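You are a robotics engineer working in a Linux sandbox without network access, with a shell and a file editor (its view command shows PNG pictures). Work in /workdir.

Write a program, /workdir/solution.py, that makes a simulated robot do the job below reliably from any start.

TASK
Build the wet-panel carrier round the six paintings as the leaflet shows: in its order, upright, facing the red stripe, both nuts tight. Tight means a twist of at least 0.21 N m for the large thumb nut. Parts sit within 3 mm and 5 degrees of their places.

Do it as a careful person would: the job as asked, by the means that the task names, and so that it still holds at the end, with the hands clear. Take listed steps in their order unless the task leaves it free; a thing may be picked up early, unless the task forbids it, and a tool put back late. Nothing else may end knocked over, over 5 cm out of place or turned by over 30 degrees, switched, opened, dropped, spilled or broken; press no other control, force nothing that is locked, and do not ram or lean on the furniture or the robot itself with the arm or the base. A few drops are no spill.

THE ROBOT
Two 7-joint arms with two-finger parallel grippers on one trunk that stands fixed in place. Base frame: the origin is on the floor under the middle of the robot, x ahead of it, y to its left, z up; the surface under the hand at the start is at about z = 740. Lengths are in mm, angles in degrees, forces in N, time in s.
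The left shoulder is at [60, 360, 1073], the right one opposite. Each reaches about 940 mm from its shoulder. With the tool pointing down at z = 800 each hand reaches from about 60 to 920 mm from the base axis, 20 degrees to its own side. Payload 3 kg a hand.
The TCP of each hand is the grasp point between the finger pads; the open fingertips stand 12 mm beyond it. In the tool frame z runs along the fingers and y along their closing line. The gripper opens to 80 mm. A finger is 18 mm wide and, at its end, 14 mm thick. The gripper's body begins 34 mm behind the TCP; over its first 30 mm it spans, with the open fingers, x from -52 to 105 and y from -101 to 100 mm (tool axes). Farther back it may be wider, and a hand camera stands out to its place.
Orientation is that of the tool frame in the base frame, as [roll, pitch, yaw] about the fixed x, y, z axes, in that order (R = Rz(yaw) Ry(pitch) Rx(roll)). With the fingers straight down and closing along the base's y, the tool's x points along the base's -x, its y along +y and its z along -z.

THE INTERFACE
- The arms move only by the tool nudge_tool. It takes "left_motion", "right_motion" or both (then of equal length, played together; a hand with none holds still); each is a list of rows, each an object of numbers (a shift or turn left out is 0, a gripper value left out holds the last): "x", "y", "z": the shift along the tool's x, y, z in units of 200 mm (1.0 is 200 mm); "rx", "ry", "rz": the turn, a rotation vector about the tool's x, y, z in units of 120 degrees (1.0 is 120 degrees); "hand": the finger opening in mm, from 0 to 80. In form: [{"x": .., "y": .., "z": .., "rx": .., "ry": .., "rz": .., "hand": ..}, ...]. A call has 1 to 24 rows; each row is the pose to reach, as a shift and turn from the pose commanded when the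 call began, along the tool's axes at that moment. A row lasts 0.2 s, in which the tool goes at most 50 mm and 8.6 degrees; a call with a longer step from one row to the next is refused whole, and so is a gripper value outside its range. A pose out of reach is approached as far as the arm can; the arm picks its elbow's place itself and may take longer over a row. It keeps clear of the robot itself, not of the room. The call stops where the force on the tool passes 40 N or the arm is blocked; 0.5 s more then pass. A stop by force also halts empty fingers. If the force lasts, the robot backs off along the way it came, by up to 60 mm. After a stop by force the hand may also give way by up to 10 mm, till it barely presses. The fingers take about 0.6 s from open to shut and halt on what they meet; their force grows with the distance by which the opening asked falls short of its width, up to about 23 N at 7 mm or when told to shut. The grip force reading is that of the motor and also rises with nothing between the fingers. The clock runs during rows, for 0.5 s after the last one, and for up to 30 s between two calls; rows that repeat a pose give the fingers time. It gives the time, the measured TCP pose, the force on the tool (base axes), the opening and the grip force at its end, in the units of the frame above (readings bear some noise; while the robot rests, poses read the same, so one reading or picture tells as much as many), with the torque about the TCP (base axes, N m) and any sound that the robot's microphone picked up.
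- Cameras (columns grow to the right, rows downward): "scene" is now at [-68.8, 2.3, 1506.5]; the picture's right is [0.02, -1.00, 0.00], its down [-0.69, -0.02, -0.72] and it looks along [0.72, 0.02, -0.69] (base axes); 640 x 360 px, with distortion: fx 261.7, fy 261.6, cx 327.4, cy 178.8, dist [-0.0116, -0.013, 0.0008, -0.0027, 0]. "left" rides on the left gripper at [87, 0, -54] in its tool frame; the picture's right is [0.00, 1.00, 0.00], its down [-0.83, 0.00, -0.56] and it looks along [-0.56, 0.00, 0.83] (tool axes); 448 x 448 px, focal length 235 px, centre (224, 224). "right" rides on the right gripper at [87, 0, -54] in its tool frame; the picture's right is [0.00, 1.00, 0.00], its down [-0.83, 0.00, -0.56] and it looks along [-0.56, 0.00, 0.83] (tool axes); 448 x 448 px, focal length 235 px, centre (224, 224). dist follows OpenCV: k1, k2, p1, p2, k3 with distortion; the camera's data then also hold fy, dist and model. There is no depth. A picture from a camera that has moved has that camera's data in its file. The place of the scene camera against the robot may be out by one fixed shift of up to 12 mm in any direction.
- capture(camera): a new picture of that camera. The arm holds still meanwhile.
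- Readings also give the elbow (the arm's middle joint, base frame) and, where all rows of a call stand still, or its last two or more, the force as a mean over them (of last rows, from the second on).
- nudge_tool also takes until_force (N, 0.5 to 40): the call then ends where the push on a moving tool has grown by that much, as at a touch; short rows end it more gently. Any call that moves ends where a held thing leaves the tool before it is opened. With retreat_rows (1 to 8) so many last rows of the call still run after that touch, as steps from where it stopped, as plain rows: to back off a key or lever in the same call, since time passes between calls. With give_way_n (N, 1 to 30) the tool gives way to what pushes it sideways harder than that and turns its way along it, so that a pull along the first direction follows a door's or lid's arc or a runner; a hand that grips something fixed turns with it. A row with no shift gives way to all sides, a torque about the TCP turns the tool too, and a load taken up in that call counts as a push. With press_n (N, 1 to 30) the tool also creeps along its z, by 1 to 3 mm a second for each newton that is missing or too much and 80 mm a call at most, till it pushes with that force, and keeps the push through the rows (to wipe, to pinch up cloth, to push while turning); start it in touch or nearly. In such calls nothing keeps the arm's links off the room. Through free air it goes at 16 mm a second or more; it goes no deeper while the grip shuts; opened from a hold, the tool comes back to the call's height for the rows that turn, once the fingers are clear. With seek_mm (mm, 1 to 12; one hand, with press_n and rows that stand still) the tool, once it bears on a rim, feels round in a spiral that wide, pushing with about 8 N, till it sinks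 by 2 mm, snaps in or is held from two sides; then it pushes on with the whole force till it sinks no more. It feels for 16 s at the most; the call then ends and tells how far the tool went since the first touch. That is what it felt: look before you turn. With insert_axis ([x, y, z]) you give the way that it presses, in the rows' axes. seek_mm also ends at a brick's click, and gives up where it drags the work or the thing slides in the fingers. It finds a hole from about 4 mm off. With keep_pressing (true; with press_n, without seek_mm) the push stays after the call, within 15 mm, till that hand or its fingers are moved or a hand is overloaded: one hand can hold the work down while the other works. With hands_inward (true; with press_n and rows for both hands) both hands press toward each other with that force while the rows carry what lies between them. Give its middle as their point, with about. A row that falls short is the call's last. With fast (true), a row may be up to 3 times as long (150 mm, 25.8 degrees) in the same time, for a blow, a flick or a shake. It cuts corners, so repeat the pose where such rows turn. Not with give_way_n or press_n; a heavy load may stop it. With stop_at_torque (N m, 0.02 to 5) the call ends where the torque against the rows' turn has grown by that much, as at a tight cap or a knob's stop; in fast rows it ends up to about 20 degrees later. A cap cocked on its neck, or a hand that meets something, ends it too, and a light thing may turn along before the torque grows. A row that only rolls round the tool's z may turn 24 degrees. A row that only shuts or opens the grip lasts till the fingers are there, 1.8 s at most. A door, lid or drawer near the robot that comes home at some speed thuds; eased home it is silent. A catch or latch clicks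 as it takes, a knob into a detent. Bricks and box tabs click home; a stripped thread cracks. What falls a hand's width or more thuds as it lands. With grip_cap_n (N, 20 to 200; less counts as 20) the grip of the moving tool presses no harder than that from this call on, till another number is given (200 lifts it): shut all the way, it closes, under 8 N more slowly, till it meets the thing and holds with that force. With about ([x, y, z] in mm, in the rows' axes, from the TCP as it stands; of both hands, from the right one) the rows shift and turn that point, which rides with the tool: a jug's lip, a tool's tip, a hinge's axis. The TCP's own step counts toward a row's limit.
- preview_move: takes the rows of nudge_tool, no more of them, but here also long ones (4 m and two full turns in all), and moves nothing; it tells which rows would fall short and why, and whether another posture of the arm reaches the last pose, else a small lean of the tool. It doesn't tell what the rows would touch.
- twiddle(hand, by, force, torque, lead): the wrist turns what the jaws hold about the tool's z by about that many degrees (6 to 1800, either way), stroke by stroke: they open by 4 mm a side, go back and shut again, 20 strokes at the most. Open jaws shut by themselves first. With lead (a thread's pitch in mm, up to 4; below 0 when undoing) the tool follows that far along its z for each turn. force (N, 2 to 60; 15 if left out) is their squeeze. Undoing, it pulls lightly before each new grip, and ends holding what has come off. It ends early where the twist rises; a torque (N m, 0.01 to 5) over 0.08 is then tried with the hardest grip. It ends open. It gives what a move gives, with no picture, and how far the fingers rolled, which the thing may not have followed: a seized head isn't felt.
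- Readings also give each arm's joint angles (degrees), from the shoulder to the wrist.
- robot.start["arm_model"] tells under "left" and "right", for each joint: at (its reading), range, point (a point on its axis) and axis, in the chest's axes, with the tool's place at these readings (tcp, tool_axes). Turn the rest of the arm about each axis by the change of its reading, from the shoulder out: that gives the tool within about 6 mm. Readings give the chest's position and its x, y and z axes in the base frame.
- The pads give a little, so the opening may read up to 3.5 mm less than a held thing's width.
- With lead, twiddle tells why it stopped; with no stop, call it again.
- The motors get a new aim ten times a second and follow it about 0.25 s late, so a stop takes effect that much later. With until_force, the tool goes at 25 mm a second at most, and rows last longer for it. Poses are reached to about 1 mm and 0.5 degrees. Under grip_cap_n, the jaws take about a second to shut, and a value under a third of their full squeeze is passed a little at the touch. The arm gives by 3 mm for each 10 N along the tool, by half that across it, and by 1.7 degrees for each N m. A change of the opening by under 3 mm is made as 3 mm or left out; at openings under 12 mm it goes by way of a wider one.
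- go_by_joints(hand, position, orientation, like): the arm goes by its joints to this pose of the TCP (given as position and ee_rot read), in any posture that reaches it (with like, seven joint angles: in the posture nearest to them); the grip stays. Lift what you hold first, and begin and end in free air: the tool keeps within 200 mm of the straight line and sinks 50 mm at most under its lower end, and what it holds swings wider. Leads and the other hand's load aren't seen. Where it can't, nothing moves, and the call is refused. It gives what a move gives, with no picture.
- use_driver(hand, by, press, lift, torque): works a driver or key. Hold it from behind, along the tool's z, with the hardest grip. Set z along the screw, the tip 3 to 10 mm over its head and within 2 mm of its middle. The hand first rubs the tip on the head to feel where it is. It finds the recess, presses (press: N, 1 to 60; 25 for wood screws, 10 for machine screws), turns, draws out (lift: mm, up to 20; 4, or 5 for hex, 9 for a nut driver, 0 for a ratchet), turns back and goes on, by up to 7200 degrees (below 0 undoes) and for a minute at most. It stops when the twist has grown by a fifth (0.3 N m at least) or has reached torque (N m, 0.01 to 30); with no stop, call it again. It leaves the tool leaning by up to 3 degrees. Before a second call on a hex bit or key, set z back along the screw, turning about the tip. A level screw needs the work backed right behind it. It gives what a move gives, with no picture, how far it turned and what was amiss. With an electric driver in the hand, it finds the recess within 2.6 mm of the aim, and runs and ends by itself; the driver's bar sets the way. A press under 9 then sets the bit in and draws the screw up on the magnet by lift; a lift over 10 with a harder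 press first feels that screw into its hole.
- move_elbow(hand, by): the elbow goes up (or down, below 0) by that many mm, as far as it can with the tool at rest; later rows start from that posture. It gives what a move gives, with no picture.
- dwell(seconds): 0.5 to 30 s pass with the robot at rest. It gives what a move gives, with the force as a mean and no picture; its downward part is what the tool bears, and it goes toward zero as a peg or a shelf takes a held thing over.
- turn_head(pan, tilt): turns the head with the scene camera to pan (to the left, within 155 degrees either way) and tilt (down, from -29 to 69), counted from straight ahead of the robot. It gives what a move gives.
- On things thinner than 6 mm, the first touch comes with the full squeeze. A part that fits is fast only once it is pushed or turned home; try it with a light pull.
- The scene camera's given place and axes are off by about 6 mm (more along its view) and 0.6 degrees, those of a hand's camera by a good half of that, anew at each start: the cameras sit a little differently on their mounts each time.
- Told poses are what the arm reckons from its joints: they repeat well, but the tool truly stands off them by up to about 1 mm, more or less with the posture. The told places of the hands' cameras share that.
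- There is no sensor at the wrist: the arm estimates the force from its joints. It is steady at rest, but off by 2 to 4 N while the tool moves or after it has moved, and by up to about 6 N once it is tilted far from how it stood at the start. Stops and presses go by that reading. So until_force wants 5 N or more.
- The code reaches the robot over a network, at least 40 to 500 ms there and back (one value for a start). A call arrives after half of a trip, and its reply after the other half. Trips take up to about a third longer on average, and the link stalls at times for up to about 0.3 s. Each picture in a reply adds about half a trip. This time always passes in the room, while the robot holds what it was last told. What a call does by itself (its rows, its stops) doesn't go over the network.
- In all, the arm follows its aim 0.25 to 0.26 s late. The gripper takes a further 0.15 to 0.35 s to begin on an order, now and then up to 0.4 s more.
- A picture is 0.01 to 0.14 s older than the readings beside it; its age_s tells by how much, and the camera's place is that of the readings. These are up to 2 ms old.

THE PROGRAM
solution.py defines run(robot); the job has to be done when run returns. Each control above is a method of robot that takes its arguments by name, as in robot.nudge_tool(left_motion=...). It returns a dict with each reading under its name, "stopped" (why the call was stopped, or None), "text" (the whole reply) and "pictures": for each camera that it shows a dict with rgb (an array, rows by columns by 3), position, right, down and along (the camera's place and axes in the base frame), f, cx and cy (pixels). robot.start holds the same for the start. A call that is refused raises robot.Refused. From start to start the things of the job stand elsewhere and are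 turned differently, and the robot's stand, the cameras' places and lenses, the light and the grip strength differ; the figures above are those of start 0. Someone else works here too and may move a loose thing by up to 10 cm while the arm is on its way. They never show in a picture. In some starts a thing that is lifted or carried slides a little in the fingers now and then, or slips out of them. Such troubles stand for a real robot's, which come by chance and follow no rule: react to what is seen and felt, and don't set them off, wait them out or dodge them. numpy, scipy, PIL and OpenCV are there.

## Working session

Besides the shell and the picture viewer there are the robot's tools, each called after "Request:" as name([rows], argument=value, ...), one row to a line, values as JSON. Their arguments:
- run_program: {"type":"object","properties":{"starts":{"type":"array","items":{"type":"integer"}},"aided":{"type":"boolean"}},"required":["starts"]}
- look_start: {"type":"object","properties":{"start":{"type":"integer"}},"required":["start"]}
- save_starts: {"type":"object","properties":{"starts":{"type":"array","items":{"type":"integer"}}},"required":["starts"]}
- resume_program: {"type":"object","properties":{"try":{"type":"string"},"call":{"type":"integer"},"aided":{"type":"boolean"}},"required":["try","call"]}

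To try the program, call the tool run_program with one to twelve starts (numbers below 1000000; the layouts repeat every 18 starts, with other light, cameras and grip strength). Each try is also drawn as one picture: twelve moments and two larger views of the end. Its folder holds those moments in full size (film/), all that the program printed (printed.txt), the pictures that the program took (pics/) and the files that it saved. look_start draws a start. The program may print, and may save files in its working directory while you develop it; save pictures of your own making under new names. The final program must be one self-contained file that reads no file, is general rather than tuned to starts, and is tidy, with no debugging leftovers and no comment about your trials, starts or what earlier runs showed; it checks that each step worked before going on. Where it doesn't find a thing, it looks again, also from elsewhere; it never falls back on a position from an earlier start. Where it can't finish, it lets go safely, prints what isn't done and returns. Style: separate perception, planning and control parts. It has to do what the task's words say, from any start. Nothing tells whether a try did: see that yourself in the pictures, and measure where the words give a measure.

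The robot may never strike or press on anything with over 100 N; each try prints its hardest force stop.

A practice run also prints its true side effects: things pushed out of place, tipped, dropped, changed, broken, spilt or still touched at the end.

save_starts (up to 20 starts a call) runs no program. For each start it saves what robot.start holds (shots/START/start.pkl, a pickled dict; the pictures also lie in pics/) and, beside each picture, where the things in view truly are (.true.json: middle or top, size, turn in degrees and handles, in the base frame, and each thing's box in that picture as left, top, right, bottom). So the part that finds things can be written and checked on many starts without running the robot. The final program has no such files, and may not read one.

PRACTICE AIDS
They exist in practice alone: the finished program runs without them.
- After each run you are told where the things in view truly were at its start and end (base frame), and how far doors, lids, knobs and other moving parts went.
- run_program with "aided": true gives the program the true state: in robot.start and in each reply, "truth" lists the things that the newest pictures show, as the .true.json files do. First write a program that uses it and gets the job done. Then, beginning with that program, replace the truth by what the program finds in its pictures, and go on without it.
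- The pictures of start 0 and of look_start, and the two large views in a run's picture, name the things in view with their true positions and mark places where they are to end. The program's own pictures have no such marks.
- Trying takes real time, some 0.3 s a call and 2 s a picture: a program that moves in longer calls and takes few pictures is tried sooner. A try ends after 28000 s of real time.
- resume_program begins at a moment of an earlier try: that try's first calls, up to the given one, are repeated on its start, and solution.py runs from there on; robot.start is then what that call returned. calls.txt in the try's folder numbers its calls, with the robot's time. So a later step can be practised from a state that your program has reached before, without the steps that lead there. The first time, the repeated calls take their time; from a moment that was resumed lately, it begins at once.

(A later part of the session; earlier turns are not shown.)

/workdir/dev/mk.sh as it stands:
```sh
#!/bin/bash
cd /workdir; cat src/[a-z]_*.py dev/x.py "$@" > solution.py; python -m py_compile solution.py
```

```bash
cd /workdir; sed -n 1,300p src/h_job.py
```

```text
# =====================================================================================
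# The job
# =====================================================================================

class Job:
    """Works through the leaflet. After trouble it puts back what it holds and tries again, if need be after a new look round."""

    ATTEMPTS, TRIES_OF_A_STEP = 25, 6

    def __init__(self, robot):
        self.arms = Arms(robot)
        self.bench = Bench(self.arms)
        self.homes, self.tight, self.prepared = {}, set(), False
        self.origin = self.gripped = None

    @property
    def parts(self):
        return self.bench.parts

    def run(self):
        for hand in HANDS:
            self.arms.move(hand, raised(self.arms.tools[hand], max(1080 - self.arms.tools[hand][2, 3], 0)), PARK[hand])
        failures, failed_looks, unsure = Counter(), 0, True
        for _ in range(self.ATTEMPTS):
            try:
                if unsure:
                    failed_looks += 1
                    self.bench.survey()
                    failed_looks = 0
                self.recover()
                self.prepare()
                self.assemble()
                self.fasten()
                break
            except (Trouble, self.arms.robot.Refused) as trouble:
                print("Trouble:", trouble)
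                note("trouble", trouble)  #dbg
                self.withdraw()
                step = sum(part.base.kind == "floor" for part in self.parts)
                failures[step] += 1
                unsure = isinstance(trouble, Missing) or self.bench.lost or failed_looks > 0 or failures[step] % 2 == 0
                if failed_looks > 1 or failures[step] == self.TRIES_OF_A_STEP:
                    break
        for hand in HANDS:
            self.bench.park(hand)

    def undone(self):
        if not self.parts:
            return ["all steps"]
        return [left[0].name for left, _ in open_steps(self.parts)] + ["tightening the nuts"] * (len(self.tight) < 2)

    # ---- taking and letting go

    def reach(self, hand, pose, gap=None):
        self.bench.park(other(hand))
        self.arms.travel(self.bench.room(hand), pose, gap)

    def close_on(self, hand, part, grip, kind):
        """Comes over a part, looks, and shuts the fingers on it. grip is the tool's pose in the part's frame."""
        arms, handling = self.arms, HANDLING[kind]
        if tilt_of(part.world()) > 12:
            raise Missing(f"the {part.name} lies askew")
        self.reach(hand, backed(part.world() @ grip), handling.opening)
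        self.bench.check_loose(self.bench.sight(hand, part))
        goal = upright(part.world()) @ grip
        if self.bench.room(hand, part).spare(goal, handling.opening) < 0:
            raise Trouble(f"there is no room to take the {part.name}")
        for pose, force in ((goal @ frame(z=-25), 14.0), (goal, 9.0)):
            if arms.feel(hand, pose, force) and np.linalg.norm(arms.tools[hand][:3, 3] - pose[:3, 3]) > 2:
                raise Missing(f"the fingers met something at the {part.name}")
        arms.grip(hand, 0)
        if not self.holds(hand, handling.width):
            raise Missing(f"the fingers missed the {part.name}")
        if kind in LONG:
            self.bench.check_along(hand, part)
        part.pose = upright(part.pose)

    def holds(self, hand, width):
        return max(width - 4, 1.2) < self.arms.gaps[hand] < width + 3

    def check_hold(self, hand, part):
        if not self.holds(hand, HANDLING[part.kind].width):
            raise Trouble(f"the {part.name} has slipped out")

    def take(self, choice):
        hand, part, arms = choice.hand, choice.part, self.arms
        self.close_on(hand, part, choice.grip.pose, part.kind)
        self.origin = (part.parent, part.pose)
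        self.hold(hand, part, choice.grip.pose)
        stuck = arms.feel(hand, raised(arms.aims[hand], HANDLING[part.kind].lift), 14.0)
        self.refit(hand, part)
        if stuck:
            raise Trouble(f"the {part.name} doesn't come free")
        slide = to_twist(part.pose @ choice.grip.pose)
        if part.kind in SMALL and (slide[2] > 4 or abs(slide[4]) > 7):
            raise Trouble(f"the {part.name} has slid toward the fingertips")

    def hold(self, hand, part, grip):
        part.parent, part.pose = hand, inverse(grip)
        self.gripped = part.pose

    def refit(self, hand, part, base=None, slides=None):
        """Looks at the held part and, if given, at what lies under it. Returns the views."""
        self.check_hold(hand, part)
        views = self.bench.fit_held(hand, part, self.gripped, slides)
        self.gripped = part.pose
        if base is self.bench.floor:
            self.bench.check_floor(views)
        if base is not None:
            self.bench.fit_over(views, part, base)
        return views

    def let_go(self, hand, part, parent, pose):
        """Opens the fingers on a part that now belongs at a pose on its parent, and draws the hand out."""
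        arms = self.arms
        arms.grip(hand, HANDLING[part.kind].release)
        part.parent, part.pose = parent, pose
        if parent is self.bench.floor:
            arms.move(hand, raised(arms.aims[hand], max(TABLE + 175 - arms.aims[hand][2, 3], 40)), step=15.0)
        else:
            self.back_off(hand)

    def back_off(self, hand):
        start = self.arms.aims[hand]
        self.arms.move(hand, start @ frame(z=-25), backed(start), step=15.0)

    def over(self, part, base, pose, height, aside=(0, 0)):
        """The tool's pose that holds a part at a height over a pose on a base, or on the table if the base is None."""
        return (base.world() if base else np.eye(4)) @ frame(*aside, height) @ pose @ inverse(part.pose)

    def height_over(self, part, base, pose):
        return (self.arms.tools[part.parent] - self.over(part, base, pose, 0))[2, 3]

    def lower_onto(self, hand, part, base, pose, height, tolerance):
        """Lowers a part from a height to a pose on a base, with a fresh look and a slightly different aim at each try."""
        arms, foot = self.arms, (0, 0, part.shape.bounds[0][2])
        for aside in ((0, 0), (0, 0), (0.7, 0.7), (-0.7, -0.7), (0.7, -0.7), (-0.7, 0.7)):
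            arms.move(hand, self.over(part, base, pose, height + 3), step=10.0)
            self.refit(hand, part, base)
            if base is self.bench.floor and self.bench.room(hand, part).spare(self.over(part, base, pose, 0)) < 0:
                raise Trouble(f"the {part.name} has turned too far in the fingers")
            arms.settle(hand, self.over(part, base, pose, height, aside), apply(part.pose, foot), tolerance, 5)
            arms.press_down(hand, self.height_over(part, base, pose) + 0.5, 7.0, 2.0)
            self.refit(hand, part, base)
            left = part.world(arms.tools)[2, 3] - (base.world() @ pose if base else pose)[2, 3]
            note("lowered", part, left, tilt_of(part.world(arms.tools)))  #dbg
            if left < 2.5 and tilt_of(part.world(arms.tools)) < 2.5:
                return
            arms.move(hand, raised(arms.aims[hand], height + 6 - left), step=5.0)
        raise Trouble(f"the {part.name} doesn't go in")

    def set_down(self, hand, part, base, pose):
        """Puts the held part on the table, or back in its holder."""
        height = HANDLING[part.kind].lift - 3
        self.reach(hand, self.over(part, base, pose, height + 15))
        self.refit(hand, part, base)
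        self.lower_onto(hand, part, base, pose, height, 0.4 if base else 2.0)
        self.let_go(hand, part, base, pose)

    def withdraw(self):
        """After trouble: frees the hands, puts back what they hold and lifts them clear."""
        arms = self.arms
        for hand in HANDS:
            for part in [part for part in self.parts if part.parent == hand]:
                if self.holds(hand, HANDLING[part.kind].width) and tilt_of(self.origin[1]) < 3:
                    try:
                        self.lift_clear(hand)
                        self.set_down(hand, part, *self.origin)
                    except (Trouble, arms.robot.Refused) as trouble:
                        print("Trouble:", trouble)
                if part.held:
                    if arms.gaps[hand] > 1.2:
                        arms.feel(hand, raised(arms.aims[hand], TABLE - arms.aims[hand][2, 3]), 8.0)
                    self.bench.lost[part] = part.world(arms.tools)
                    part.parent, part.pose = self.origin
            arms.grip(hand, min(arms.gaps[hand] + 10, 80))
            if tilt_of(arms.aims[hand] @ DOWN) > 25:
                arms.feel(hand, arms.aims[hand] @ frame(z=-45), 20.0, 8.0)
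            self.lift_clear(hand, 1000 * bool(self.bench.lost))

    def lift_clear(self, hand, least=0):
        """Raises a hand straight up till it and its load are clear of everything, and to a least height."""
        room, start = self.bench.room(hand), self.arms.aims[hand]
        height = next((height for height in range(0, 200, 10) if room.spare(raised(start, height)) > 15), 200)
        if height or start[2, 3] < least:
            self.arms.feel(hand, raised(start, max(height, least - start[2, 3])), 20.0, 8.0)

    # ---- setting up what has fallen

    def recover(self):
        for part in [part for part in self.parts if astray(self.parts, part)]:
            for _ in range(14):
                self.bench.inspect(part)
                if not astray(self.parts, part):
                    break
                plan = Rescue(self.parts, part, self.bench.area, self.bench.front, self.arms.linkages).plan()
                note("rescue", part, plan, self)  #dbg
                if isinstance(plan, Carry):
                    self.carry(part, plan)
                elif isinstance(plan, Push):
                    self.slide(part, plan)
                elif isinstance(plan, Chore):
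                    self.put_aside(*plan)
                else:
                    raise Trouble(f"the {part.name} lies where it can't be had")
            else:
                raise Trouble(f"the {part.name} can't be set upright")

    def slide(self, part, push):
        """Slides a lying slab along with the fingertips on its face."""
        arms, hand, start = self.arms, push.hand, push.poses[0]
        top = apply(part.pose, box_corners(np.array(part.shape.bounds)))[:, 2].max()
        self.reach(hand, raised(start, top + 32 - start[2, 3]), push.gap)
        arms.feel(hand, raised(start, -3), 6.0, 2.0)
        for before, pose in zip([start] + push.poses, push.poses):
            if not arms.follow(hand, [raised(pose, arms.aims[hand][2, 3] - pose[2, 3])], step=5.0, turn=3.0, press_n=9.0):
                break
            part.pose = pose @ inverse(before) @ part.pose
        arms.follow(hand, [raised(arms.aims[hand], 50)], step=15.0)

    def carry(self, part, plan):
        """Takes a slab that lies about and sets it down on the table."""
        arms, hand, tool = self.arms, plan.hand, part.pose @ plan.grip
        self.reach(hand, tool @ frame(z=-50), plan.width + PINCH_PLAY)
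        if arms.feel(hand, tool, 9.0, 3.0) and np.linalg.norm(arms.tools[hand][:3, 3] - tool[:3, 3]) > 3:
            raise Missing(f"the fingers met something at the {part.name}")
        arms.grip(hand, 0)
        if not self.holds(hand, plan.width):
            raise Missing(f"the fingers missed the {part.name}")
        self.origin = None, plan.spot
        self.hold(hand, part, plan.grip)
        self.lift_clear(hand)
        self.reach(hand, raised(plan.spot, 70) @ plan.grip)
        if not self.holds(hand, plan.width):
            raise Trouble(f"the {part.name} has slipped out")
        arms.press_down(hand, 73, 6.0, 3.0)
        arms.grip(hand, plan.width + PINCH_PLAY)
        part.parent, part.pose = self.origin
        arms.move(hand, arms.aims[hand] @ frame(z=-50), step=10.0)

    # ---- bringing things within reach

    def prepare(self):
        for rack in of_kind(self.parts, "rack"):
            self.homes.setdefault(rack, rack.pose)
        for _ in range(4):
            if self.prepared and feasible(self.parts) or next(open_steps(self.parts), None) is None:
                return
            chores = preparation(self.parts, self.bench.area)
            note("plan", chores)  #dbg
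            if chores is None:
                raise Trouble("no way is found to bring all parts within reach")
            for part, goal in chores:
                {"floor": self.drag_floor, "rack": self.drag_rack}.get(part.kind, self.put_aside)(part, goal)
            self.prepared = True

    def put_aside(self, part, spot):
        choice = choose(self.parts, part, [spot, spot @ frame(yaw=180)])
        if choice.hand is None:
            raise Trouble(f"the {part.name} can't be put aside")
        self.take(choice)
        self.set_down(choice.hand, part, None, choice.seat)
        self.bench.sight(choice.hand, part)

    def drag_floor(self, floor, site):
        """Draws the floor to its site by its rods, stroke by stroke."""
        arms = self.arms
        for _ in range(12):
            stroke = next_stroke(self.parts, floor.pose, site)
            if stroke is None or site_miss(floor.pose, site).max() < 7:
                return
            hand = stroke.hand
            self.close_on(hand, floor, stroke.grip, "floor")
            start = arms.aims[hand]
            arms.follow(hand, [raised(start, 1.5), frame(*stroke.shift) @ raised(start, 1.5)], step=5.0, until_force=20.0)
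            moved = (arms.tools[hand][:3, 3] - start[:3, 3]) * [1, 1, 0]
            floor.pose = drawn(floor.pose, stroke.side, moved)[-1]
            arms.move(hand, frame(*moved) @ start)
            arms.grip(hand, HANDLING["floor"].release)
            self.back_off(hand)
            self.bench.sight(hand, floor, 10.0, 5.0)

    def drag_rack(self, rack, goal):
        """Draws a rack along its length by one of its paintings."""
        arms = self.arms
        shift = rack.pose[:3, 1] * ((goal[:3, 3] - rack.pose[:3, 3]) @ rack.pose[:3, 1])
        choice = min((choose(self.parts, part, [frame(*shift) @ part.world()], moved=rack)
                      for part in of_kind(self.parts, "painting") if part.parent is rack), key=lambda choice: choice.cost)
        if choice.hand is None:
            raise Trouble("a rack can't be drawn nearer")
        hand = choice.hand
        self.close_on(hand, choice.part, choice.grip.pose, "painting")
        start = arms.aims[hand]
        arms.follow(hand, [frame(*shift) @ start], step=4.0, until_force=20.0)
        rack.pose = frame(*(arms.tools[hand][:3, 3] - start[:3, 3]) * [1, 1, 0]) @ rack.pose
        arms.grip(hand, HANDLING["painting"].opening)
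        self.back_off(hand)
        self.bench.sight(hand, choice.part, 9.0, 5.0)
```

```bash
cd /workdir; sed -n 300,560p src/h_job.py; cat dev/x.py dev/y.py dev/nofasten.py
```

```text
        self.bench.sight(hand, choice.part, 9.0, 5.0)

    def return_rack(self, rack):
        """Pushes a rack back to where it stood, by its last painting."""
        home, left = self.homes[rack], [part for part in self.parts if part.parent is rack]
        if len(left) == 1 and abs((home[:3, 3] - rack.pose[:3, 3]) @ rack.pose[:3, 1]) > 15:
            way_back = Solids(footprints(self.parts, rack, [home]))
            if way_back.gap_to(Solids.of_parts([part for part in self.parts if not part.rides_on(rack)])) > 5:
                self.drag_rack(rack, home)

    # ---- the leaflet's steps

    def assemble(self):
        seating = {"wall": self.seat_wall, "guard": self.seat_panel, "painting": self.seat_panel,
                   "bar": self.seat_on_rods, "handle": self.seat_on_rods, "nut": self.start_nut}
        while True:
            left, places = next(open_steps(self.parts), ([], []))
            if not left:
                return
            if left[0].kind == "painting" and left[0].parent in self.homes:
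                self.return_rack(left[0].parent)
            choice = next_choice(self.parts, left, places)
            note("choice", choice, self)  #dbg
            if choice.hand is None:
                raise Trouble(f"the {choice.part.name} is out of reach")
            (self.take_guard if choice.part.kind == "guard" else self.take)(choice)
            seating[choice.part.kind](choice.hand, choice.part, choice.seat)

    def confirm(self, hand, part, seat):
        """Checks that a part that was let go sits on its seat. If that doesn't show, it is pressed home and felt."""
        arms, floor = self.arms, self.bench.floor
        miss = self.bench.seat_miss(hand, part, seat)
        note("confirm", part, miss, self)  #dbg
        if miss < 2.2:
            return
        top = HANDLE_HEIGHT - 2 if part.kind == "handle" else part.shape.bounds[1][2]
        aside = 30 * np.sign(apply(inverse(floor.pose @ seat), arms.tools[hand][:3, 3])[1]) * (part.kind == "wall")
        goal = tool_pose(*apply(floor.pose @ seat, (0, aside, top + 12)), yaw_of(arms.tools[hand] @ DOWN))
        above = raised(goal, max(arms.aims[hand][2, 3] - goal[2, 3], 45))
        arms.move(hand, above, gap=0)
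        arms.press_down(hand, above[2, 3] - goal[2, 3] + 1, 9.0, 3.0)
        proud = arms.tools[hand][2, 3] - goal[2, 3]
        note("pressed", part, proud)  #dbg
        arms.move(hand, above, step=15.0)
        if proud > 2.5:
            self.bench.lost[part] = part.world()
            raise Trouble(f"the {part.name} isn't down on its seat")

    def seat_wall(self, hand, wall, seat):
        floor = self.bench.floor
        self.reach(hand, self.over(wall, floor, seat, 40))
        self.refit(hand, wall, floor)
        self.lower_onto(hand, wall, floor, seat, TENON + 2, 0.5)
        self.let_go(hand, wall, floor, seat)
        self.confirm(hand, wall, seat)

    def take_guard(self, choice):
        """In its rack a guard can be had only by a corner. It is stood on the table and taken again by its middle."""
        arms, hand, guard, middle = self.arms, choice.hand, choice.part, middle_grip(choice.grip)
        if choice.grip is middle:
            return self.take(choice)
        spot = perch(self.parts, self.bench.area, choice)
        note("perch", spot[:2, 3], yaw_of(spot))  #dbg
        if spot is None:
            raise Trouble("there is no room to stand the guard")
        self.take(choice)
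        self.reach(hand, raised(spot, 25) @ choice.grip.pose)
        self.bench.check_loose(self.refit(hand, guard))
        arms.press_down(hand, 26, 6.0, 2.0)
        self.check_hold(hand, guard)
        arms.grip(hand, 13)
        guard.parent, guard.pose = self.origin = None, spot
        arms.move(hand, spot @ middle.pose, step=12.0, turn=4.0)
        arms.grip(hand, 0)
        self.hold(hand, guard, middle.pose)
        arms.move(hand, raised(arms.aims[hand], 15), step=10.0)
        self.refit(hand, guard, slides=[STILL, SHIFTED])

    def seat_panel(self, hand, panel, seat):
        floor = self.bench.floor
        self.reach(hand, self.over(panel, floor, seat, WALL_HEIGHT + 35, (0, -9 * np.sign(seat[1, 3]))))
        for _ in range(5):
            self.refit(hand, panel, floor)
            self.level(hand, panel, seat)
            if self.dip(hand, panel, seat):
                self.slide_down(hand, panel, seat)
                self.let_go(hand, panel, floor, seat)
                return self.confirm(hand, panel, seat)
            self.arms.move(hand, raised(self.arms.aims[hand], 45), step=6.0)
        raise Trouble(f"the {panel.name} doesn't enter its grooves")

    def level(self, hand, panel, seat):
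        """Rests a panel on the walls' tops beside its grooves. That sets it level and tells how low it hangs in the fingers."""
        arms = self.arms
        rest = self.bench.mouth(seat) @ frame(y=-9 * np.sign(seat[1, 3] * seat[0, 0]))
        arms.move(hand, raised(rest, 30) @ inverse(panel.pose), step=10.0)
        arms.press_down(hand, 42, 6.0, 2.0)
        pose = panel.world(arms.tools)
        note("level", panel, pose[2, 3] - rest[2, 3], self)  #dbg
        self.gripped = panel.pose = inverse(arms.tools[hand]) @ raised(pose, rest[2, 3] - pose[2, 3])
        arms.move(hand, raised(arms.aims[hand], 7), step=7.0)

    def dip(self, hand, panel, seat):
        """Dips a panel into its grooves, the corner under the camera first. True if it went in."""
        arms, bench = self.arms, self.bench
        near = np.sign(apply(inverse(panel.pose), CAMERA_MOUNT[:3, 3])[0])

        def goal(height, shift=0.0, tilt=0.0):
            corner = frame(near * (75 + shift), 0, height, pitch=near * tilt)
            return bench.mouth(seat) @ corner @ frame(-near * 75) @ inverse(panel.pose)

        arms.move(hand, goal(6, -2.3, 3.5), step=12.0)
        self.refit(hand, panel, bench.floor, [STILL])
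        corner = apply(panel.pose, (near * 75, 0, 0))
        arms.settle(hand, goal(2.5, -2.3, 3.5), corner, 0.35, 5)
        depth = 20 if panel.kind == "guard" else 9
        free = not arms.feel(hand, raised(arms.aims[hand], -8), 7.0, 1.5)
        free = free and arms.follow(hand, [goal(-5.5, 1.2, 3.5), goal(-5.5, 1.2), goal(-depth)], step=1.5, turn=0.7, until_force=7.0)
        self.refit(hand, panel, bench.floor)
        pushed = apply(panel.pose, (near * 75, 0, 0)) - corner
        note("dipped", panel, free, pushed)  #dbg
        return free and abs(pushed[0]) < 1.4 and abs(pushed[2]) < 3.5

    def slide_down(self, hand, panel, seat):
        """Lowers a panel in its grooves as far as the fingers fit."""
        arms, room = self.arms, self.bench.room(hand, panel)
        top = self.bench.mouth(seat) @ inverse(panel.pose)
        depth = next((depth for depth in range(int(WALL_HEIGHT), 50, -1)
                      if room.spare(raised(top, -depth), HANDLING[panel.kind].release) > 2.5), 50)
        for _ in range(3):
            if not arms.feel(hand, raised(top, -depth), 8.0):
                break
        note("slid", panel, depth, self.height_over(panel, self.bench.floor, seat))  #dbg
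        if arms.tools[hand][2, 3] > top[2, 3] - depth + 5:
            raise Trouble(f"the {panel.name} sticks in its grooves")

    def seat_on_rods(self, hand, part, seat):
        floor, above = self.bench.floor, ROD_TOP - seat[2, 3]
        beside = [self.over(part, floor, seat, above + 20, (0, aside)) for aside in (45, -45)]
        self.reach(hand, max(beside, key=lambda pose: reach_left(hand, pose)))
        self.refit(hand, part, floor)
        self.lower_onto(hand, part, floor, seat, above + (2.5 if part.kind == "handle" else 1.0), 0.4)
        self.let_go(hand, part, floor, seat)
        self.confirm(hand, part, seat)

    def start_nut(self, hand, nut, seat):
        """Sets a nut on its rod, down to where the thread takes it."""
        arms, floor = self.arms, self.bench.floor
        start = raised(seat, THREAD_START - NUT_SEAT)
        above = ROD_TOP - THREAD_START
        self.reach(hand, self.over(nut, floor, start, above + 25))
        for attempt in range(4):
            arms.move(hand, self.over(nut, floor, start, above + 14), step=10.0)
            self.refit(hand, nut, floor)
            arms.settle(hand, self.over(nut, floor, start, above + 2.5), apply(nut.pose, (0, 0, 0)), 0.35, 5)
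            arms.press_down(hand, self.height_over(nut, floor, start) + 0.5, 6.0, 1.5)
            left = self.height_over(nut, floor, start)
            drop = left - above + 0.5
            if attempt % 2 == 0 and 1.2 < abs(drop) < 5:
                self.bench.fit_touch(hand, nut, drop)
                self.gripped = nut.pose
            elif left > 3:
                arms.seek(hand)
            note("nut", attempt, left, self.height_over(nut, floor, start))  #dbg
            if self.height_over(nut, floor, start) < 3:
                self.refit(hand, nut, floor)
                miss = inverse(floor.pose @ start) @ nut.world(arms.tools)
                note("nutmiss", miss[:3, 3], tilt_of(miss))  #dbg
                if np.linalg.norm(miss[:2, 3]) > 3.5 or tilt_of(miss) > 7:
                    raise Trouble("a nut has gone down beside its rod")
                return self.let_go(hand, nut, floor, start)
            arms.move(hand, raised(arms.aims[hand], 8), step=5.0)
        raise Trouble("a nut doesn't go on its rod")

    def fasten(self):
        """Runs both nuts down before either is tightened, so that the bar comes down level."""
        nuts = of_kind(self.parts, "nut")
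        for nut in nuts + nuts[:1]:
            self.run_down(nut, NUT_SEAT + (2.2 if nut is nuts[0] and nut.pose[2, 3] > NUT_SEAT + 4 else 1.2))
        for nut in nuts + nuts[:1]:
            self.tighten(nut)

    def come_to(self, nut, height):
        """Brings the open hand round a nut, with its TCP at a height over the nut's foot.

        Returns the hand, and its pose as a function of a turn about the rod.
        """
        arms, bench = self.arms, self.bench
        side = np.sign(nut.pose[0, 3])
        _, hand, yaw = turning_choice(self.parts, side)
        if np.linalg.norm((arms.tools[hand] - nut.world())[:2, 3]) > 10:
            self.reach(hand, bench.floor.pose @ tool_pose(side * ROD_X, 0, NUT_SEAT + 60, yaw), 40)
        arms.move(hand, bench.floor.pose @ tool_pose(side * ROD_X, 0, NUT_SEAT + 45, yaw), step=15.0, gap=40)
        bench.fit_nut(hand, nut)

        def pose(turn):
            return bench.floor.pose @ tool_pose(side * ROD_X, 0, nut.pose[2, 3] + height, yaw + turn)

        arms.move(hand, pose(0), step=10.0)
        return hand, pose

    def shut_on(self, hand, nut):
        """Shuts the fingers where a nut should stand on its rod. If they don't meet it, it counts as lost."""
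        self.arms.grip(hand, 0)
        if not self.holds(hand, HANDLING["nut"].width):
            self.bench.lost[nut] = nut.world()
            raise Missing("a nut isn't on its rod")

    def run_down(self, nut, height):
        for _ in range(6):
            before = nut.pose[2, 3]
            if before < height + 0.3:
                return
            hand, _ = self.come_to(nut, 20)
            self.shut_on(hand, nut)
            self.arms.grip(hand, 40)
            stopped = self.arms.twiddle(hand, float(np.clip((nut.pose[2, 3] - height) * 360, 90, 900)))
            self.arms.move(hand, raised(self.arms.aims[hand], 22), step=15.0)
            self.bench.fit_nut(hand, nut)
            if nut.pose[2, 3] < NUT_SEAT + 2.5 and (stopped or before - nut.pose[2, 3] < 0.3):
                return
        raise Trouble("a nut doesn't run down")

    def tighten(self, nut):
        """Turns a nut with the hardest grip till it stands and the pads ride over its knurls, which makes the opening waver."""
        arms, slips = self.arms, 0
        hand, pose = self.come_to(nut, 15)
        for stroke in range(16):
            if stroke % 4 == 3:
                hand, pose = self.come_to(nut, 15)
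            arms.move(hand, pose(SWING), turn=8.0)
            self.shut_on(hand, nut)
            gaps = [arms.gaps[hand]]
            for turn in (24, 15, 4, -5, -17, -25, -36, -SWING):
                arms.follow(hand, [pose(turn)], turn=4.0)
                gaps.append(arms.gaps[hand])
            note("stroke", gaps, arms.reply[hand + "_moment"], nut, self)  #dbg
            arms.grip(hand, 38)
            changes = np.diff(gaps)
            slips += min(changes[changes > 0].sum(), -changes[changes < 0].sum()) > 0.35
            if slips >= (2 if nut in self.tight else 3):
                arms.move(hand, pose(0), raised(pose(0), 45), turn=8.0)
                self.tight.add(nut)
                return
        raise Trouble("a nut doesn't get tight")


def run(robot):
    job = Job(robot)
    try:
        job.run()
    except (Trouble, robot.Refused) as trouble:
        print("Trouble:", trouble)
    undone = job.undone()
    print("Not done: " + ", ".join(undone) if undone else "The carrier is built and both nuts are tight.")
# ---- development harness (never part of the final file)
import pickle, time
np.set_printoptions(precision=2, suppress=True, linewidth=200)
SHOTS = []
def log(*a):
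    open('log.txt', 'a').write(' '.join(map(str, a)) + '\n')
def desc(T):
    e = Rotation.from_matrix(T[:3, :3]).as_euler('xyz', degrees=True)
    return '(%.2f %.2f %.2f | yaw %.2f p %.2f r %.2f)' % (*T[:3, 3], e[2], e[1], e[0])
class Spy:
    def __init__(s, robot): s.r = robot; s.start = robot.start; 'arm_model' in s.start or s.start.update(arm_model=pickle.load(open('/workdir/shots/3/start.pkl', 'rb'))['arm_model']); s.Refused = robot.Refused; s.n = 0; s.last = robot.start; s.start['pictures'] = {**{h: dict(zip(('right', 'down', 'along', 'position'), (frame(*s.start[h + '_position'], *s.start[h + '_ee_rot'][::-1]) @ CAMERA_MOUNT)[:3].T)) for h in HANDS}, **(s.start.get('pictures') or {})}
    def __getattr__(s, name):
        f = getattr(s.r, name)
        def call(**kw):
            s.n += 1
            try: rep = f(**kw)
            except s.Refused as e: log('  #%d REFUSED' % s.n, name, e); raise
            if name == 'capture':
                rep['readings'] = {k: v for k, v in s.last.items() if k not in ('pictures', 'truth', 'text', 'arm_model')}
                SHOTS.append((str(s.n), kw['camera'], rep)); log('  #%d capture %s shot %d' % (s.n, kw['camera'], len(SHOTS) - 1))
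            elif name != 'preview_move':
                s.last = rep
                if name != 'dwell':
                    h = kw.get('hand') or ('left' if 'left_motion' in kw else 'right')
                    log('  #%d %s %s' % (s.n, name[:5], h[0]), len(kw.get(h + '_motion', [])), {k: (np.round(v) if k == 'like' else v) for k, v in kw.items() if 'motion' not in k and k not in ('hand', 'position', 'orientation')} or '', rep[h + '_position'], rep[h + '_ee_rot'], 'F', rep[h + '_contact_force'], 'M', rep[h + '_moment'], 'gap', rep[h + '_finger_gap'], 'q', np.round(rep[h + '_joint angles']).astype(int), 't', rep['t'], rep['stopped'] or '')
                    extra = [l for l in rep['text'].split('\n') if not l.startswith(('t:', 'left_', 'right_', 'chest', 'head', 'left j', 'right j', 'truth', 'stops so far'))]
                    if extra: log('     ', ' | '.join(extra)[:500])
            return rep
        return call
def save_shots(): pickle.dump(SHOTS, open('shots.pkl', 'wb'))
def truth_scene(start):
    import sys; sys.path.insert(0, '/workdir/dev')
    from truth import things
    T = things(start % 18)
    kinds = {'carrier floor': 'floor', 'grooved end wall': 'wall', 'plywood guard': 'guard', 'landscape painting': 'painting', 'clamping bar': 'bar', 'carrying handle': 'handle', 'large thumb nut': 'nut'}
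    out = []
    for t in T:
        if t['name'] not in kinds: continue
        k = kinds[t['name']]
        z = t['foot_top_z'][0] + (TENON if k == 'wall' else 0)
        p = Part(k, frame(t['centre'][0], t['centre'][1], z, t['yaw'])); out.append(p)
        if k == 'wall': out.append(Part('stand', frame(t['centre'][0], t['centre'][1], TABLE, t['yaw'])))
        if k == 'guard': out.append(Part('rack', p.pose @ frame(0, -SLOT_Y[0], -SLOT_FLOOR)))
    return out
def survey(a, start):
    sc = truth_scene(start); V = []
    for h in HANDS: a.move(h, raised(a.tools[h], 1080 - a.tools[h][2, 3]), PARK[h])
    for h in HANDS:
        s = SIDE[h]
        for x, y, z, yaw, pitch in ((480, 520, 1100, -10, -10), (600, 330, 1080, -70, -10), (620, 130, 1100, -30, -20), (600, 130, 1080, 60, -10)):
            a.move(h, tool_pose(x, y * s + 50, z, yaw * s, pitch)); V.append(a.picture(h))
        a.move(h, PARK[h])
    fr = {p: (3, 3, 0, 0, 0, 2) for p in sc}; fr.update({a.cameras[h]: (3, 3, 3, .4, .4, .4) for h in HANDS})
    refine(V, sc, fr, tolerances=(4, 3, 2, 1))
    fr.update({v: VIEW_SLACK for v in V}); refine(V, sc, fr, tolerances=(1, .7))
    for h in HANDS: log(h, to_twist(a.cameras[h].pose))
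    return sc
def dump(a, sc, name):
    idx = {p: i for i, p in enumerate(sc)}
    pickle.dump(dict(parts=[(p.kind, p.pose, idx.get(p.parent, p.parent) if p.parent is not None else None, p.name) for p in sc], cams={k: c.pose for k, c in a.cameras.items()}), open(name + '.pkl', 'wb'))
    log('=== dump', name, 'at call', a.robot.n)
def load(a, path):
    d = pickle.load(open(path, 'rb')); sc = [Part(k, p, par, n) for k, p, par, n in d['parts']]
    for p in sc:
        if isinstance(p.parent, int): p.parent = sc[p.parent]
    for k, p in d['cams'].items(): a.cameras[k].pose = p
    return sc
def run_test(robot):
    try: test(Spy(robot))
    finally: save_shots()
def kind(sc, k, key=lambda p: -p.pose[1, 3]): return sorted([p for p in sc if p.kind == k], key=key)
# ---- notes for the whole job
job_run = run
HELDS = []
def true_of(part, tools=None, n=1):
    T = [t for s in SHOTS[-n:] for t in s[2].get('truth') or []]
    if not T: return ''
    W = part.world(tools); lo, hi = part.shape.bounds; c = apply(W, (lo + hi) / 2)
    word = {'nut': 'nut', 'rack': 'slotted', 'stand': 'mortised'}.get(part.kind, part.kind)
    C = [t for t in T if word in t['name']]
    if not C: return 'T none'
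    t = min(C, key=lambda t: np.linalg.norm(np.array(t['centre']) - c))
    return 'T d%s yaw %.1f tilt %s' % (np.round(np.array(t['centre']) - c, 1), wrap(t['yaw'] - yaw_of(W), 180), t['tilt'])
def note(tag, *a):
    r = lambda x, n=2: np.round(x, n)
    if tag == 'survey':
        log('N survey', a[0], ' '.join('%s %s' % (d[0], r(max([x[0] for x in d[1]], default=0))) if d[0] not in ('colours', 'details', 'follow', 'site', 'fallen', 'twins') else str([r(x) if not isinstance(x, str) else x for x in d[1:]]) if d[0] in ('details', 'follow') else '' for d in DEBUG)); DEBUG.clear()
        log('N   ', [(p.name, *r([*p.pose[:2, 3], yaw_of(p.pose)], 0).astype(int).tolist()) for p in a[1].parts if p.parent is None], [to_twist(c.pose) for c in a[1].arms.cameras.values()])
    elif tag == 'sight':
        p, before, V, b = a; log('N sight', p.name, 'base', r(p.base.shift_since(before[0])[[0, 1, 5]], 1), 'own', r(p.shift_since(before[1]), 1) if p is not p.base else '', r(support(V, b.parts, p)), true_of(p))
    elif tag == 'loose':
        if a[1] < .45: log('N loose', a[0].name, r(a[1]))
    elif tag == 'held':
        p, g, ans, b = a; k = int(np.argmax([x[0] for x in ans])); keep = p.pose; p.pose = ans[k][2]
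        HELDS.append((len(SHOTS) - 1, p.kind, g, [(q.kind, q.pose, b.parts.index(q.parent) if isinstance(q.parent, Part) else q.parent, q.name) for q in b.parts], {n: c.pose for n, c in b.arms.cameras.items()})); pickle.dump(HELDS, open('helds.pkl', 'wb'))
        log('N held' if k or ans[0][0] < .5 else 'N hold', p.name, 'k', k, r([ans[0][0], ans[k][0]]), r(to_twist(p.pose @ inverse(g))[[0, 2, 4]], 1), true_of(p, b.arms.tools)); p.pose = keep
    elif tag == 'over':
        p, base, before, V, b = a; log('N over', p.name, r(p.shift_since(before[0]), 1), r(support(V, b.parts, p)[0]), 'base', r(base.shift_since(before[1])[[0, 1, 5]], 1), true_of(p, b.arms.tools))
    elif tag == 'floor':
        f, pose, sh = a; d = f.shift_since(pose)[[0, 1, 5]]
        if sh < .55 or np.abs(d).max() > 1.5: log('N floor', r(d, 1), r(sh), true_of(f))
    elif tag == 'seat':
        log('N seat', a[0].name, [(float(r(s)), r(to_twist(inverse(a[1]) @ P)[[2, 4]], 1).tolist()) for s, P in a[2]])
    elif tag == 'confirm':
        log('N confirm', a[0].name, r(a[1], 1), true_of(a[0]))
    elif tag == 'plan':
        log('N plan', None if a[0] is None else [(c.part.name, r([*(c.goal - c.part.pose)[:2, 3], wrap(yaw_of(c.goal) - yaw_of(c.part.pose))], 0).astype(int).tolist()) for c in a[0]]); DEBUG.clear()
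    elif tag == 'choice':
        c, j = a; log('N == choice', c.part.name, c.hand, r(c.cost, 1), c.grip and (c.grip.end, c.grip.cost), 'call', j.arms.robot.n); dump(j.arms, j.parts, 'c%d' % j.arms.robot.n); pickle.dump(j.bench.area, open('area.pkl', 'wb')); pickle.dump(j.bench.front, open('front.pkl', 'wb'))
    elif tag == 'fallen':
        p, found, V, b = a; G = [d[1] for d in DEBUG if d[0] == 'fallen'][-1:] or [[]]; tw = [r(d[1]) for d in DEBUG if d[0] == 'twins'][-1:]; DEBUG[:] = [d for d in DEBUG if d[0] not in ('fallen', 'twins')]
        log('N fallen', p.name, found, 'views', len(V), p.parent and p.parent.kind, r(middle_of(p), 0), 'tilt %.0f' % tilt_of(p.world()), [(round(g.gain), float(r(g.share))) for g in G[0][:2]], tw, true_of(p, n=len(V)))
    elif tag == 'rescue':
        p, plan, j = a; dump(j.arms, j.parts, 'c%d' % j.arms.robot.n); pickle.dump(j.bench.front, open('front.pkl', 'wb'))
        log('N == rescue', 'call', j.arms.robot.n, type(plan).__name__, plan and (plan.part.name if isinstance(plan, Chore) else (plan.hand, desc(plan.spot)) if isinstance(plan, Carry) else (plan.hand, len(plan.poses), r(apply(plan.poses[-1] @ inverse(plan.poses[0]), middle_of(p)), 0), r(yaw_of(plan.poses[-1] @ inverse(plan.poses[0])), 0))))
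    elif tag == 'level':
        log('N level', a[0].name, r(a[1], 1))
    elif tag == 'nutfit':
        n, V, b = a; log('N nutfit', r(n.pose[2, 3], 1), r(support(V, b.parts, n)), true_of(n))
    elif tag == 'stroke':
        log('N stroke', a[0], a[1][2])
    elif tag == 'trouble':
        import traceback; log('N !!!! trouble', a[0], [f.name for f in traceback.extract_tb(a[0].__traceback__)][1:])
    else: log('N', tag, *[x.name if isinstance(x, Part) else r(x, 1) if isinstance(x, (float, np.ndarray)) else x for x in a])
def run(robot):
    try: job_run(Spy(robot))
    finally: save_shots()
def _nf(self): self.tight = {1, 2}
Job.fasten = _nf
Job.ATTEMPTS = 12
```

```bash
cd /workdir; mkdir -p tmp/src_064 && cp src/*.py tmp/src_064/; dev/mk.sh dev/y.py dev/nofasten.py
```

```text
(no output)
```

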